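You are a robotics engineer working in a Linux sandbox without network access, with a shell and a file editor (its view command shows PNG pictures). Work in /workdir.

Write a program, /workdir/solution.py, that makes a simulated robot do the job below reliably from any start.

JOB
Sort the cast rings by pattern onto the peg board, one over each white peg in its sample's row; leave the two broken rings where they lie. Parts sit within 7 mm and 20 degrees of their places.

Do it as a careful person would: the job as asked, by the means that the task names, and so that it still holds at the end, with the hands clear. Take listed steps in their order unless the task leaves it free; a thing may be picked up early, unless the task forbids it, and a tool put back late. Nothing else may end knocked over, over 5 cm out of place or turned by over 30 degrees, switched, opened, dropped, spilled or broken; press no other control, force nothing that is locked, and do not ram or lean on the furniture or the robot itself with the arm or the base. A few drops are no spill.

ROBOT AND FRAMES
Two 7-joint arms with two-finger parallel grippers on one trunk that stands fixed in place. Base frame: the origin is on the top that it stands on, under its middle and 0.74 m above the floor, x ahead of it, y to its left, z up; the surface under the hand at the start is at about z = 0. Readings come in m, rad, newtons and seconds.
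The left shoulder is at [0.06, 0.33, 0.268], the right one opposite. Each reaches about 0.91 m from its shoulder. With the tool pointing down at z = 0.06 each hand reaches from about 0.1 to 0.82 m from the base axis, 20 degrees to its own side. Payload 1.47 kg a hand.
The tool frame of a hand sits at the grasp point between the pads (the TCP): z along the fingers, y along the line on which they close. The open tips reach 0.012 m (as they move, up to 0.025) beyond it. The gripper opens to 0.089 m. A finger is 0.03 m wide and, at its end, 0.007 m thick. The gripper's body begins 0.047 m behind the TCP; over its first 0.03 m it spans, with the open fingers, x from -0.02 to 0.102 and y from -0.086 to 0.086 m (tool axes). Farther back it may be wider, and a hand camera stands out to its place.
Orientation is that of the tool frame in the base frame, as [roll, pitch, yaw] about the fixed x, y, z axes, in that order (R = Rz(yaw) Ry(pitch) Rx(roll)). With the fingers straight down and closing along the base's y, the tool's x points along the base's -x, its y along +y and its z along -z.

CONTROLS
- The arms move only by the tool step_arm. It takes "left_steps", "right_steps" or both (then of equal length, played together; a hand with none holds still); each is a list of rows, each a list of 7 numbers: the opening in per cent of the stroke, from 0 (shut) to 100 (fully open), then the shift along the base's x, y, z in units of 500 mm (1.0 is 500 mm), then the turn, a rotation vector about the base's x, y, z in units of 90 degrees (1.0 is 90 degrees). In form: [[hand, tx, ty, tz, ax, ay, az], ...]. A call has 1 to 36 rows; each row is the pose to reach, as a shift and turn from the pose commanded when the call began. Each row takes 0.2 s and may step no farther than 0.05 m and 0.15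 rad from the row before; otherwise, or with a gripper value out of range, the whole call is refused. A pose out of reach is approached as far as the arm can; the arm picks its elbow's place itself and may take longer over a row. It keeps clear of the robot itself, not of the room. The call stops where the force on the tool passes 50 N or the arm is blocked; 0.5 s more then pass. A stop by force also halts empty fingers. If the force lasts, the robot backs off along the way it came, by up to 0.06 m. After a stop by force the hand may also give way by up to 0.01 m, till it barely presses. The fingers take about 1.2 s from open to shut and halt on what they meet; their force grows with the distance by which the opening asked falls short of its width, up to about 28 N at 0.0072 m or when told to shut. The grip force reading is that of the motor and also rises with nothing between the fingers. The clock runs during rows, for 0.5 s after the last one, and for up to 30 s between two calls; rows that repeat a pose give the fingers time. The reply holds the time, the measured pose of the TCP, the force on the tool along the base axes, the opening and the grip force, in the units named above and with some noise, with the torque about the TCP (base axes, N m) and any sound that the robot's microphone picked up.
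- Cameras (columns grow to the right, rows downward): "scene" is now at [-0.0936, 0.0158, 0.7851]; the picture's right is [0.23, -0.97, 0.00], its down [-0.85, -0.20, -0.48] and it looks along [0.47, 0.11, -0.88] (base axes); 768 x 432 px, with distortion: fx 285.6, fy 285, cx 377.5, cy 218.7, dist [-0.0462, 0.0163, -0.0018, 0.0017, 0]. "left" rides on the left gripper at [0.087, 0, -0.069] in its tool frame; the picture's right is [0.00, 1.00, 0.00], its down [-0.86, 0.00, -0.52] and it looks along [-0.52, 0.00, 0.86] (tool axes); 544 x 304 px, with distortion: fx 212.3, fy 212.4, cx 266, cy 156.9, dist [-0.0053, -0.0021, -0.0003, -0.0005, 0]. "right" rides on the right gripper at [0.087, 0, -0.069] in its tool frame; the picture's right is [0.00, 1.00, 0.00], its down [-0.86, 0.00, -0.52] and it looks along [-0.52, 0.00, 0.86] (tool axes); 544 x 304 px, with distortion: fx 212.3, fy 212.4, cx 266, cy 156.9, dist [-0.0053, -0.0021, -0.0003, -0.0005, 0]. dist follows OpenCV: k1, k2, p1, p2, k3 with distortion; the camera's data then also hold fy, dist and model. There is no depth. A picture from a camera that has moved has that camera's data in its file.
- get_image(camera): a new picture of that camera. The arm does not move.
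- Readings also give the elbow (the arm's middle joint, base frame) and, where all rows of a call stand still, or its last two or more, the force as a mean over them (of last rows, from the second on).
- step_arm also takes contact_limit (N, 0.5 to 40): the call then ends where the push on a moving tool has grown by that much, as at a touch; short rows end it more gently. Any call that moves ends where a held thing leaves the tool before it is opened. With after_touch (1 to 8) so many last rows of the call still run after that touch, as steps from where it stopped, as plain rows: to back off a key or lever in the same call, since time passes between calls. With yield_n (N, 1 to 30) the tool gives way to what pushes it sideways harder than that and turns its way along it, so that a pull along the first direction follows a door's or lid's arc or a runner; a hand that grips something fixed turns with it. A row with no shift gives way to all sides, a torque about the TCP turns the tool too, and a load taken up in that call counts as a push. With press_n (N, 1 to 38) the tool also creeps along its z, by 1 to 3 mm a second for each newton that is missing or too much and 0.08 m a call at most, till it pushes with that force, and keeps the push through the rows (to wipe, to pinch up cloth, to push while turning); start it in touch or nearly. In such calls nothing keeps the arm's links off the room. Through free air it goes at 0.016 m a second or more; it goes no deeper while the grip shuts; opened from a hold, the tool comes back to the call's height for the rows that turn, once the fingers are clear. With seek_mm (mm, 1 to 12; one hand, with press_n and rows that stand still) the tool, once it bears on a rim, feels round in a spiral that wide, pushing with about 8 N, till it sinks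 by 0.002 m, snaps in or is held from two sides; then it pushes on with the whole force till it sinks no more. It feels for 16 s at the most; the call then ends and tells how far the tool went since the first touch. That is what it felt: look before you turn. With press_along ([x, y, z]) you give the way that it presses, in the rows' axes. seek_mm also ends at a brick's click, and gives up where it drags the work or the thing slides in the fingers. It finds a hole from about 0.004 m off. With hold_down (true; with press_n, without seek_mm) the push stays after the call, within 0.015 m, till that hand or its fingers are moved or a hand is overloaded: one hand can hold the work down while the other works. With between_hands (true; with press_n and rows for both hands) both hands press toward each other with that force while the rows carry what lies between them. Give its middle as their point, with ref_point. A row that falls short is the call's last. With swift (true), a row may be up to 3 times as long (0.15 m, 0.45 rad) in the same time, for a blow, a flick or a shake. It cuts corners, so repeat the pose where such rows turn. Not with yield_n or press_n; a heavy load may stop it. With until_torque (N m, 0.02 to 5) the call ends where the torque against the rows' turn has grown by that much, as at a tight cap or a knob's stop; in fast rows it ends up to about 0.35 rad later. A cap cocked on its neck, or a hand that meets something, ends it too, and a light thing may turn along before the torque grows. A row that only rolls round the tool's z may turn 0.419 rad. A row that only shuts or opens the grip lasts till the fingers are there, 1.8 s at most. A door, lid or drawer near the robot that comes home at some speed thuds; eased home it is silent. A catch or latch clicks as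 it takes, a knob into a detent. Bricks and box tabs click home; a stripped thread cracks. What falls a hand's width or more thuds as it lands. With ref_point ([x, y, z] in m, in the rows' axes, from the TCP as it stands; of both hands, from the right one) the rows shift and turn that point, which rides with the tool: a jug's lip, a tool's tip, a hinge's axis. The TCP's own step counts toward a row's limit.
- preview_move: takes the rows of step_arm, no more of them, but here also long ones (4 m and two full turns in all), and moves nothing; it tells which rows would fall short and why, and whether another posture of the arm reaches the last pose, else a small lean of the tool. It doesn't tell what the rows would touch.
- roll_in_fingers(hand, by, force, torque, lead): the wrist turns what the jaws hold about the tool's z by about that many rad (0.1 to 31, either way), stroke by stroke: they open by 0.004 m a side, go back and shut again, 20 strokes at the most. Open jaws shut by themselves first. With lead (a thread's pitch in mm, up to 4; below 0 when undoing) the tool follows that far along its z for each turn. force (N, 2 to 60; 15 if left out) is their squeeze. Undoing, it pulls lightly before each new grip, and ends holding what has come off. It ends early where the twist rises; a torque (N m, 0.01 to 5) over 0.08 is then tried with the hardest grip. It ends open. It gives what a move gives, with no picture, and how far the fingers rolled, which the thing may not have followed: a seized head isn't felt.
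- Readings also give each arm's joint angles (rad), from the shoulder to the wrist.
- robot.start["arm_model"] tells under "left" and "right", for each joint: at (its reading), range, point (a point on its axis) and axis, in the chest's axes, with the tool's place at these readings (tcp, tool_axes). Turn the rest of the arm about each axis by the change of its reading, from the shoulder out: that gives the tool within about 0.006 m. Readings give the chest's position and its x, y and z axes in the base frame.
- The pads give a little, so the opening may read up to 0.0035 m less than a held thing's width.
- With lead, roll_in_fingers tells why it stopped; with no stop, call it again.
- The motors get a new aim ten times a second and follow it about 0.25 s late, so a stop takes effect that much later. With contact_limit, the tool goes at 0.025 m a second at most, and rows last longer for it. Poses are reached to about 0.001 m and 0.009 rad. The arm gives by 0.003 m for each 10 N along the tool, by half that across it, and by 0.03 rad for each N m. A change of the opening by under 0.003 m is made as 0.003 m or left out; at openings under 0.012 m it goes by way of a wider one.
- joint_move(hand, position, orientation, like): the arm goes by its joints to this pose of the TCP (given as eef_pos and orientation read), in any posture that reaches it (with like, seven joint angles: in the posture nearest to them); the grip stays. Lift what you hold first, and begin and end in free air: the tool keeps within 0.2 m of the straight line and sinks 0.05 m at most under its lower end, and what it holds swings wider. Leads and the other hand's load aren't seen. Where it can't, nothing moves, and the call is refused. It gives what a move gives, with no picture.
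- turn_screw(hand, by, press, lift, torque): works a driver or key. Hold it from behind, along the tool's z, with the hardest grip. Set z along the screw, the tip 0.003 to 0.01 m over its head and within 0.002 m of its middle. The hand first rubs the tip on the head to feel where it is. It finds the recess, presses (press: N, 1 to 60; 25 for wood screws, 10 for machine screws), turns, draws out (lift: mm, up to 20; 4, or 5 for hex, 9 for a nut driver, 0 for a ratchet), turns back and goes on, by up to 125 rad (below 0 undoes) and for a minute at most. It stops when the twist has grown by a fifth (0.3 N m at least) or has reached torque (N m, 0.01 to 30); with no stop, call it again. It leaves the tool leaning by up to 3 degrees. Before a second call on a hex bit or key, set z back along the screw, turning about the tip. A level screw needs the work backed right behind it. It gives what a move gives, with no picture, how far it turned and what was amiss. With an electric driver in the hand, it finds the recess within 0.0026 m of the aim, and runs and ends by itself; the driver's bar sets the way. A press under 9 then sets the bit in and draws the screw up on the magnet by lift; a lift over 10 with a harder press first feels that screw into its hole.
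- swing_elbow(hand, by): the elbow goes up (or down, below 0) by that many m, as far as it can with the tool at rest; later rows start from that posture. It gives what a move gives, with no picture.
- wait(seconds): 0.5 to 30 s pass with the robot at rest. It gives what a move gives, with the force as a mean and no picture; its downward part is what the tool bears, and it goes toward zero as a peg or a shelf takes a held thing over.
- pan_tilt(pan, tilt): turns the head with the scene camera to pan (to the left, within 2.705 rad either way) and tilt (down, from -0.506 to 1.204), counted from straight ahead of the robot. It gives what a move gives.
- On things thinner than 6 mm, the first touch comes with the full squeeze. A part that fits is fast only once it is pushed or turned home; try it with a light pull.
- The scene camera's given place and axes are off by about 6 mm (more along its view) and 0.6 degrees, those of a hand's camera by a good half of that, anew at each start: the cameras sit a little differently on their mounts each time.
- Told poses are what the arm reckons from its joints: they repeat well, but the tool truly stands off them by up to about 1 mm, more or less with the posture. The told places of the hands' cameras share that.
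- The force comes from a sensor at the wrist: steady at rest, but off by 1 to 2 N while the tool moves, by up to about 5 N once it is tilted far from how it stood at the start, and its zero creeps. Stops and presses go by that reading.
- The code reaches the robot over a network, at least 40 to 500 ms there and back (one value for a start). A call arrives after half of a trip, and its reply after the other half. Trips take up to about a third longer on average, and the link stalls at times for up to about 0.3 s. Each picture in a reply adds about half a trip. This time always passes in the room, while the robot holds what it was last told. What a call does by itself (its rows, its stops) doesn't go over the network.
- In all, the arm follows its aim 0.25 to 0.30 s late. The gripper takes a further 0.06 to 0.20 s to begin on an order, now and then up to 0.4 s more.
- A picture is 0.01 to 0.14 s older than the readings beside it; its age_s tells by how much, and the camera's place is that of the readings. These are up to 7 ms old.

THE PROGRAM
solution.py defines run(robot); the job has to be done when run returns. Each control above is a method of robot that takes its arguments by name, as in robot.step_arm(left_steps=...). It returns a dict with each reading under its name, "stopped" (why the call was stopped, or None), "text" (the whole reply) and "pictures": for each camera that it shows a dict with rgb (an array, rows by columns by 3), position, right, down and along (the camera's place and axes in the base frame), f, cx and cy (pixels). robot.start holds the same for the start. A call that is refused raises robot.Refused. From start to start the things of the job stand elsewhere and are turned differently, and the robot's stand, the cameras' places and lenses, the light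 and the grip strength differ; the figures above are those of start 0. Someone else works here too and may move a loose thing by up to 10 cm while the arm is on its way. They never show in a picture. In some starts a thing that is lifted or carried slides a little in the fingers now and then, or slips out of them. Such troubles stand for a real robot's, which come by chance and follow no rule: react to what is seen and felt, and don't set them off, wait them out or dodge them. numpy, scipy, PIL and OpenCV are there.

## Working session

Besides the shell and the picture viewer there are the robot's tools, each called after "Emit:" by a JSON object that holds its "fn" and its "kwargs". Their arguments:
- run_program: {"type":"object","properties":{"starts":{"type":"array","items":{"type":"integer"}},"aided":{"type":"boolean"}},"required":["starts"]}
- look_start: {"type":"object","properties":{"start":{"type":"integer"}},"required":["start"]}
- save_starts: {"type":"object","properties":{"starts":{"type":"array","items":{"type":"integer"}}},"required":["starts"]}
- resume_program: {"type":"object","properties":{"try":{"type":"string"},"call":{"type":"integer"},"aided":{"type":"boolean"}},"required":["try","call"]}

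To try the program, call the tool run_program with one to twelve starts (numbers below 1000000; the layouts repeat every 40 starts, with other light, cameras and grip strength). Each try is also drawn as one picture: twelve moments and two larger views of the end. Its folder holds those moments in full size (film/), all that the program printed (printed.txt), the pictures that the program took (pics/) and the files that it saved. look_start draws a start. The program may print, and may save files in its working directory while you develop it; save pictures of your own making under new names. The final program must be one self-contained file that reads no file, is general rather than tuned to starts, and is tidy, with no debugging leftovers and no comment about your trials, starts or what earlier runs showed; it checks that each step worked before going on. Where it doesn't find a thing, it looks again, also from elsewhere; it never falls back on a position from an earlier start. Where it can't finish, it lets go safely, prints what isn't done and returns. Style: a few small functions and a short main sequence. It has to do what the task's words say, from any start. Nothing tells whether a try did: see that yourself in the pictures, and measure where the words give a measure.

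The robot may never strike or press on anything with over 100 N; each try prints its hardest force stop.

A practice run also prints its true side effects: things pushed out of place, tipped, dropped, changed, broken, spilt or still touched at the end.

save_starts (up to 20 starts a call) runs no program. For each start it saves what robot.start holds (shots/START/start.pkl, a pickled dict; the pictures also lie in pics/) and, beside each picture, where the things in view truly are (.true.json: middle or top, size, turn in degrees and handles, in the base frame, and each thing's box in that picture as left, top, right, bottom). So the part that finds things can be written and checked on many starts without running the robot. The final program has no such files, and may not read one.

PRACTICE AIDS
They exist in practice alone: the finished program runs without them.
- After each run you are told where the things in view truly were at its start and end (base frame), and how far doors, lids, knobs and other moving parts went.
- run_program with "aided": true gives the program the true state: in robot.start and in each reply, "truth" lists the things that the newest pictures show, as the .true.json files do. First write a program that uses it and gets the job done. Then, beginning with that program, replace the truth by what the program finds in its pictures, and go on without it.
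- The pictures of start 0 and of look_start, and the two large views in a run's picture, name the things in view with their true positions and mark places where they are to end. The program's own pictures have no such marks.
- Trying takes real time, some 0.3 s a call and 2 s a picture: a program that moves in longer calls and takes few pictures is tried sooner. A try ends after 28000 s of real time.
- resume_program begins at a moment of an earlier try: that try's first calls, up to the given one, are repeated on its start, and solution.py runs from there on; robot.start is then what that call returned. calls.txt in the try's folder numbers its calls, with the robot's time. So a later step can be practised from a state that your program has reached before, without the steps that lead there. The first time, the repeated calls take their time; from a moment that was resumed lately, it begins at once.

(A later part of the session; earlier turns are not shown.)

Emit:
{"fn": "run_program", "kwargs": {"starts": [0,1,3,4,6,7]}}

```text
start 0: the program ran to its end; ended at 1003 s after 667 calls; force stops 0; side effects: none; picture: runs/014_start0/film.png
truly, at the start (base frame, m): cast band ring middle [0.292, 0.382, 0.003], turned -49.0 degrees; cast band ring middle [0.152, 0.359, 0.003], turned -86.0 degrees; cast band ring middle [0.215, 0.33, 0.003], turned 28.0 degrees; cast band ring middle [0.434, 0.254, 0.003], turned -1.0 degrees; cast band ring middle [0.534, 0.321, 0.003], turned -108.0 degrees; cast signet ring middle [0.174, 0.155, 0.003], turned 176.0 degrees; cast signet ring middle [0.545, -0.298, 0.003], turned 77.0 degrees; cast signet ring middle [0.397, -0.319, 0.003], turned -20.0 degrees; cast signet ring middle [0.53, -0.235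, 0.003], turned -71.0 degrees; cast signet ring middle [0.233, 0.133, 0.003], turned -127.0 degrees; cast ribbed ring middle [0.339, 0.193, 0.004], turned -3.0 degrees; cast ribbed ring middle [0.41, -0.21, 0.004], turned 139.0 degrees; cast ribbed ring middle [0.484, 0.178, 0.004], turned -123.0 degrees; cast ribbed ring middle [0.192, -0.222, 0.004], turned 167.0 degrees; cast ribbed ring middle [0.44, -0.265, 0.004], turned -50.0 degrees; cast oval ring middle [0.264, -0.21, 0.006], turned -136.0 degrees
truly, at the end (base frame, m): cast band ring middle [0.451, -0.009, 0.017], turned 180.0 degrees; cast band ring middle [0.152, 0.359, 0.003], turned -86.0 degrees; cast band ring middle [0.452, -0.095, 0.017], turned 180.0 degrees; cast band ring middle [0.451, 0.035, 0.017], turned -180.0 degrees; cast band ring middle [0.452, -0.051, 0.017], turned 179.0 degrees; cast signet ring middle [0.401, 0.034, 0.017], turned 177.0 degrees; cast signet ring middle [0.402, -0.053, 0.017], turned -179.0 degrees; cast signet ring middle [0.401, -0.139, 0.017], turned -176.0 degrees; cast signet ring middle [0.402, -0.095, 0.017], turned 179.0 degrees; cast signet ring middle [0.401, -0.009, 0.017], turned -179.0 degrees; cast ribbed ring middle [0.356, 0.034, 0.018], turned 179.0 degrees; cast ribbed ring middle [0.354, -0.14, 0.018], turned -178.0 degrees; cast ribbed ring middle [0.355, -0.008, 0.018], turned 180.0 degrees; cast ribbed ring middle [0.355, -0.052, 0.018], turned 173.0 degrees; cast ribbed ring middle [0.354, -0.096, 0.018], turned -180.0 degrees; cast oval ring middle [0.307, -0.139, 0.02], turned -177.0 degrees
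Looking again: no hand gets at the ring.
Looking again: no hand gets at the ring.
Looking again: no hand gets at the ring.
Looking again: no hand gets at the ring.
band: 4 of 5 rings on their pegs - not done
signet: 5 of 5 rings on their pegs
ribbed: 5 of 5 rings on their pegs
oval: 5 of 5 rings on their pegs

start 1: the program ran to its end; ended at 864 s after 562 calls; force stops 0; side effects: none; picture: runs/014_start1/film.png
truly, at the start (base frame, m): cast band ring middle [0.363, 0.388, 0.003], turned 84.0 degrees; cast band ring middle [0.17, 0.376, 0.003], turned 98.0 degrees; cast band ring middle [0.242, 0.14, 0.003], turned -118.0 degrees; cast band ring middle [0.46, 0.244, 0.003], turned -18.0 degrees; cast band ring middle [0.514, 0.301, 0.003], turned -104.0 degrees; cast signet ring middle [0.195, 0.145, 0.003], turned -136.0 degrees; cast signet ring middle [0.456, -0.375, 0.003], turned 53.0 degrees; cast signet ring middle [0.361, -0.355, 0.003], turned -33.0 degrees; cast signet ring middle [0.581, -0.234, 0.003], turned -46.0 degrees; cast signet ring middle [0.298, 0.271, 0.003], turned -103.0 degrees; cast ribbed ring middle [0.336, 0.188, 0.004], turned 23.0 degrees; cast ribbed ring middle [0.404, -0.217, 0.004], turned 111.0 degrees; cast ribbed ring middle [0.465, 0.186, 0.004], turned -137.0 degrees; cast ribbed ring middle [0.265, -0.331, 0.004], turned -149.0 degrees; cast ribbed ring middle [0.423, -0.286, 0.004], turned -34.0 degrees; cast oval ring middle [0.211, -0.239, 0.006], turned -105.0 degrees
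truly, at the end (base frame, m): cast band ring middle [0.452, -0.051, 0.017], turned -180.0 degrees; cast band ring middle [0.452, -0.137, 0.017], turned 179.0 degrees; cast band ring middle [0.451, 0.035, 0.017], turned 178.0 degrees; cast band ring middle [0.45, -0.011, 0.017], turned -176.0 degrees; cast band ring middle [0.449, -0.095, 0.017], turned 180.0 degrees; cast signet ring middle [0.402, 0.032, 0.017], turned -179.0 degrees; cast signet ring middle [0.401, -0.096, 0.017], turned 180.0 degrees; cast signet ring middle [0.403, -0.138, 0.017], turned 180.0 degrees; cast signet ring middle [0.401, -0.053, 0.017], turned -178.0 degrees; cast signet ring middle [0.401, -0.009, 0.017], turned 179.0 degrees; cast ribbed ring middle [0.354, 0.033, 0.018], turned 177.0 degrees; cast ribbed ring middle [0.354, -0.139, 0.018], turned -179.0 degrees; cast ribbed ring middle [0.355, -0.008, 0.018], turned 177.0 degrees; cast ribbed ring middle [0.355, -0.053, 0.018], turned 177.0 degrees; cast ribbed ring middle [0.355, -0.096, 0.018], turned -179.0 degrees; cast oval ring middle [0.306, -0.053, 0.02], turned -179.0 degrees
band: 5 of 5 rings on their pegs
signet: 5 of 5 rings on their pegs
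ribbed: 5 of 5 rings on their pegs
oval: 5 of 5 rings on their pegs

start 3: the program ran to its end; ended at 1354 s after 748 calls; force stops 0; side effects: none; picture: runs/014_start3/film.png
truly, at the start (base frame, m): cast band ring middle [0.282, 0.383, 0.003], turned 153.0 degrees; cast band ring middle [0.168, 0.125, 0.003], turned -119.0 degrees; cast band ring middle [0.133, 0.07, 0.003], turned -93.0 degrees; cast band ring middle [0.399, 0.226, 0.003], turned 4.0 degrees; cast band ring middle [0.454, 0.205, 0.003], turned 144.0 degrees; cast signet ring middle [0.237, 0.186, 0.003], turned -159.0 degrees; cast signet ring middle [0.539, -0.34, 0.003], turned 126.0 degrees; cast signet ring middle [0.263, -0.355, 0.003], turned -44.0 degrees; cast signet ring middle [0.428, -0.361, 0.003], turned -51.0 degrees; cast signet ring middle [0.298, 0.232, 0.003], turned -112.0 degrees; cast ribbed ring middle [0.173, 0.042, 0.004], turned -2.0 degrees; cast ribbed ring middle [0.345, -0.264, 0.004], turned 125.0 degrees; cast ribbed ring middle [0.408, 0.133, 0.004], turned -137.0 degrees; cast ribbed ring middle [0.151, -0.285, 0.004], turned -161.0 degrees; cast ribbed ring middle [0.365, -0.335, 0.004], turned -60.0 degrees; cast oval ring middle [0.228, -0.306, 0.006], turned -157.0 degrees
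truly, at the end (base frame, m): cast band ring middle [0.4, -0.189, 0.017], turned -177.0 degrees; cast band ring middle [0.401, -0.06, 0.017], turned 179.0 degrees; cast band ring middle [0.401, -0.016, 0.017], turned 179.0 degrees; cast band ring middle [0.401, -0.101, 0.017], turned -180.0 degrees; cast band ring middle [0.401, -0.144, 0.017], turned -178.0 degrees; cast signet ring middle [0.352, -0.017, 0.017], turned 179.0 degrees; cast signet ring middle [0.352, -0.147, 0.017], turned 177.0 degrees; cast signet ring middle [0.35, -0.103, 0.017], turned -179.0 degrees; cast signet ring middle [0.35, -0.189, 0.017], turned -179.0 degrees; cast signet ring middle [0.351, -0.059, 0.017], turned -180.0 degrees; cast ribbed ring middle [0.304, -0.058, 0.018], turned 170.0 degrees; cast ribbed ring middle [0.304, -0.189, 0.018], turned 164.0 degrees; cast ribbed ring middle [0.304, -0.015, 0.018], turned -177.0 degrees; cast ribbed ring middle [0.151, -0.285, 0.004], turned -161.0 degrees; cast ribbed ring middle [0.304, -0.146, 0.018], turned -174.0 degrees; cast oval ring middle [0.256, -0.103, 0.02], turned 178.0 degrees
Looking again: no hand gets at the ring.
Looking again: the ring met something on its way down.
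Looking again: the ring's row is full.
Looking again: no hand gets at the ring.
Looking again: no hand gets at the ring.
band: 5 of 5 rings on their pegs
signet: 5 of 5 rings on their pegs
ribbed: 4 of 5 rings on their pegs - not done
oval: 5 of 5 rings on their pegs

start 4: the program ran to its end; ended at 3974 s after 2365 calls; force stops 5, the hardest at 50 N; side effects: ring die leaflet was pushed out of place; picture: runs/014_start4/film.png
truly, at the start (base frame, m): cast band ring middle [0.394, 0.354, 0.003], turned -21.0 degrees; cast band ring middle [0.078, 0.207, 0.003], turned 166.0 degrees; cast band ring middle [0.329, 0.227, 0.003], turned 17.0 degrees; cast band ring middle [0.429, 0.301, 0.003], turned -154.0 degrees; cast signet ring middle [0.14, 0.109, 0.003], turned 179.0 degrees; cast signet ring middle [0.353, -0.354, 0.003], turned 98.0 degrees; cast signet ring middle [0.154, -0.311, 0.003], turned -52.0 degrees; cast signet ring middle [0.396, -0.286, 0.003], turned -67.0 degrees; cast signet ring middle [0.286, 0.291, 0.003], turned -120.0 degrees; cast ribbed ring middle [0.235, 0.188, 0.004], turned 18.0 degrees; cast ribbed ring middle [0.304, -0.215, 0.004], turned 139.0 degrees; cast ribbed ring middle [0.379, 0.195, 0.004], turned -130.0 degrees; cast ribbed ring middle [0.101, -0.195, 0.004], turned 159.0 degrees; cast ribbed ring middle [0.32, -0.276, 0.004], turned -44.0 degrees; cast oval ring middle [0.154, -0.217, 0.006], turned -153.0 degrees; cast oval ring middle [0.367, -0.215, 0.006], turned -171.0 degrees
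truly, at the end (base frame, m): cast band ring middle [0.353, -0.011, 0.017], turned 180.0 degrees; cast band ring middle [0.142, 0.398, 0.003], turned -81.0 degrees; cast band ring middle [0.35, -0.097, 0.017], turned 179.0 degrees; cast band ring middle [0.352, 0.033, 0.017], turned 180.0 degrees; cast band ring middle [0.352, -0.053, 0.017], turned -180.0 degrees; cast signet ring middle [0.301, 0.032, 0.017], turned -179.0 degrees; cast signet ring middle [0.303, -0.094, 0.017], turned 177.0 degrees; cast signet ring middle [0.154, -0.311, 0.003], turned -52.0 degrees; cast signet ring middle [0.303, -0.138, 0.017], turned -179.0 degrees; cast signet ring middle [0.303, -0.01, 0.017], turned 180.0 degrees; cast ribbed ring middle [0.255, 0.034, 0.018], turned -173.0 degrees; cast ribbed ring middle [0.255, -0.137, 0.018], turned 175.0 degrees; cast ribbed ring middle [0.255, -0.01, 0.018], turned 178.0 degrees; cast ribbed ring middle [0.254, -0.052, 0.018], turned -174.0 degrees; cast ribbed ring middle [0.255, -0.095, 0.018], turned -178.0 degrees; cast oval ring middle [0.206, -0.052, 0.02], turned -178.0 degrees
Looking again: the fingers missed the ring 0.0.
Looking again: stopped (left hand): the force on the tool passed its limit at 50 N (the readings are from after the stop); the commanded pose is now the measured one.
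Looking again: stopped (right hand): the held thing left the tool; the commanded pose is now the measured one.
Looking again: no hand gets at the ring.
Looking again: no hand gets at the ring.
Looking again: stopped (right hand): the force on the tool passed its limit at 50 N (the readings are from after the stop); the commanded pose is now the measured one.
Looking again: no hand gets at the ring.
Looking again: the pegs do not fit the board's pattern.
Looking again: no hand gets at the ring.
Looking again: stopped (right hand): the force on the tool passed its limit at 50 N (the readings are from after the stop); the commanded pose is now the measured one.
Looking again: stopped (right hand): the force on the tool passed its limit at 50 N (the readings are from after the stop); the commanded pose is now the measured one.
Looking again: stopped (right hand): the force on the tool passed its limit at 50 N (the readings are from after the stop); the commanded pose is now the measured one.
Looking again: the pegs do not fit the board's pattern.
band: 4 of 5 rings on their pegs - not done
signet: 4 of 5 rings on their pegs - not done
ribbed: 5 of 5 rings on their pegs
oval: 5 of 5 rings on their pegs

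start 6: the program did not end by itself; ended at 2722 s after 1612 calls; force stops 3, the hardest at 50 N; side effects: none; picture: runs/014_start6/film.png
truly, at the start (base frame, m): cast band ring middle [0.417, 0.287, 0.003], turned 20.0 degrees; cast band ring middle [0.042, 0.168, 0.003], turned 136.0 degrees; cast band ring middle [0.085, 0.114, 0.003], turned 47.0 degrees; cast band ring middle [0.377, 0.222, 0.003], turned 7.0 degrees; cast band ring middle [0.532, 0.194, 0.003], turned 67.0 degrees; cast signet ring middle [0.149, 0.112, 0.003], turned -133.0 degrees; cast signet ring middle [0.364, -0.375, 0.003], turned 100.0 degrees; cast signet ring middle [0.204, -0.402, 0.003], turned -67.0 degrees; cast signet ring middle [0.428, -0.37, 0.003], turned -103.0 degrees; cast signet ring middle [0.26, 0.221, 0.003], turned -166.0 degrees; cast ribbed ring middle [0.295, 0.132, 0.004], turned 24.0 degrees; cast ribbed ring middle [0.348, -0.251, 0.004], turned 118.0 degrees; cast ribbed ring middle [0.398, 0.13, 0.004], turned -131.0 degrees; cast ribbed ring middle [0.378, -0.302, 0.004], turned -46.0 degrees; cast oval ring middle [0.134, -0.225, 0.006], turned -137.0 degrees; cast oval ring middle [0.413, -0.255, 0.006], turned 175.0 degrees
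truly, at the end (base frame, m): cast band ring middle [0.399, -0.103, 0.017], turned 180.0 degrees; cast band ring middle [0.042, 0.168, 0.003], turned 136.0 degrees; cast band ring middle [0.403, -0.145, 0.017], turned 180.0 degrees; cast band ring middle [0.4, -0.016, 0.017], turned -179.0 degrees; cast band ring middle [0.4, -0.061, 0.017], turned -179.0 degrees; cast signet ring middle [0.351, -0.06, 0.017], turned -179.0 degrees; cast signet ring middle [0.352, -0.189, 0.017], turned -180.0 degrees; cast signet ring middle [0.351, -0.103, 0.017], turned 180.0 degrees; cast signet ring middle [0.352, -0.146, 0.017], turned 179.0 degrees; cast signet ring middle [0.352, -0.016, 0.017], turned 180.0 degrees; cast ribbed ring middle [0.304, -0.018, 0.018], turned -174.0 degrees; cast ribbed ring middle [0.305, -0.189, 0.018], turned 179.0 degrees; cast ribbed ring middle [0.306, -0.06, 0.018], turned -178.0 degrees; cast ribbed ring middle [0.304, -0.146, 0.018], turned -180.0 degrees; cast oval ring middle [0.257, -0.103, 0.02], turned -179.0 degrees; cast oval ring middle [0.257, -0.188, 0.02], turned 179.0 degrees
Looking again: no hand gets at the ring.
Looking again: no hand gets at the ring.
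Looking again: no hand gets at the ring.
Looking again: stopped (left hand): the force on the tool passed its limit at 50 N (the readings are from after the stop); the commanded pose is now the measured one.
Looking again: no hand gets at the ring.
Looking again: stopped (left hand): the force on the tool passed its limit at 50 N (the readings are from after the stop); the commanded pose is now the measured one.
Looking again: stopped (left hand): the force on the tool passed its limit at 50 N (the readings are from after the stop); the commanded pose is now the measured one.

start 7: the program ran to its end; ended at 1530 s after 948 calls; force stops 0; side effects: none; picture: runs/014_start7/film.png
truly, at the start (base frame, m): cast band ring middle [0.473, 0.346, 0.003], turned -17.0 degrees; cast band ring middle [0.165, 0.166, 0.003], turned 131.0 degrees; cast band ring middle [0.14, 0.217, 0.003], turned 25.0 degrees; cast band ring middle [0.321, 0.249, 0.003], turned 26.0 degrees; cast band ring middle [0.527, 0.157, 0.003], turned -60.0 degrees; cast signet ring middle [0.162, 0.087, 0.003], turned -133.0 degrees; cast signet ring middle [0.51, -0.369, 0.003], turned 72.0 degrees; cast signet ring middle [0.427, -0.395, 0.003], turned -58.0 degrees; cast signet ring middle [0.439, -0.32, 0.003], turned -73.0 degrees; cast signet ring middle [0.327, 0.194, 0.003], turned -141.0 degrees; cast ribbed ring middle [0.288, 0.148, 0.004], turned 5.0 degrees; cast ribbed ring middle [0.352, -0.257, 0.004], turned 134.0 degrees; cast ribbed ring middle [0.412, 0.15, 0.004], turned -141.0 degrees; cast ribbed ring middle [0.172, -0.335, 0.004], turned 168.0 degrees; cast ribbed ring middle [0.389, -0.309, 0.004], turned -47.0 degrees; cast oval ring middle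 [0.178, -0.235, 0.006], turned -140.0 degrees
truly, at the end (base frame, m): cast band ring middle [0.402, -0.189, 0.017], turned -179.0 degrees; cast band ring middle [0.401, -0.147, 0.017], turned -180.0 degrees; cast signet ring middle [0.352, -0.061, 0.017], turned 176.0 degrees; cast signet ring middle [0.352, -0.189, 0.017], turned 178.0 degrees; cast signet ring middle [0.352, -0.103, 0.017], turned -174.0 degrees; cast signet ring middle [0.353, -0.145, 0.017], turned -180.0 degrees; cast ribbed ring middle [0.304, -0.017, 0.018], turned -174.0 degrees; cast ribbed ring middle [0.306, -0.189, 0.018], turned 165.0 degrees; cast ribbed ring middle [0.306, -0.06, 0.018], turned -180.0 degrees; cast ribbed ring middle [0.306, -0.102, 0.018], turned 169.0 degrees; cast ribbed ring middle [0.305, -0.146, 0.018], turned 179.0 degrees; cast oval ring middle [0.258, -0.102, 0.02], turned 177.0 degrees; cast oval ring middle [0.258, -0.146, 0.02], turned 176.0 degrees; cast oval ring middle [0.256, -0.189, 0.02], turned 178.0 degrees; cast oval ring middle [0.257, -0.06, 0.02], turned -179.0 degrees; cast oval ring middle [0.256, -0.018, 0.02], turned 177.0 degrees
Looking again: a ring is not on its peg.
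Looking again: the pegs do not fit the board's pattern.
Looking again: the pegs do not fit the board's pattern.
Looking again: the pegs do not fit the board's pattern.
Looking again: the pegs do not fit the board's pattern.
Looking again: the pegs do not fit the board's pattern.
Looking again: the pegs do not fit the board's pattern.
Looking again: the pegs do not fit the board's pattern.
Looking again: the pegs do not fit the board's pattern.
Looking again: the pegs do not fit the board's pattern.
Looking again: the pegs do not fit the board's pattern.
Looking again: the pegs do not fit the board's pattern.
Looking again: the pegs do not fit the board's pattern.
Looking again: the pegs do not fit the board's pattern.
Looking again: the pegs do not fit the board's pattern.
Looking again: the pegs do not fit the board's pattern.
Looking again: the pegs do not fit the board's pattern.
Looking again: the pegs do not fit the board's pattern.
Looking again: the pegs do not fit the board's pattern.
Looking again: the pegs do not fit the board's pattern.
Looking again: the pegs do not fit the board's pattern.
Looking again: the pegs do not fit the board's pattern.
Looking again: the pegs do not fit the board's pattern.
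band: 5 of 5 rings on their pegs
signet: 5 of 5 rings on their pegs
ribbed: 4 of 5 rings on their pegs - not done
oval: 5 of 5 rings on their pegs
```

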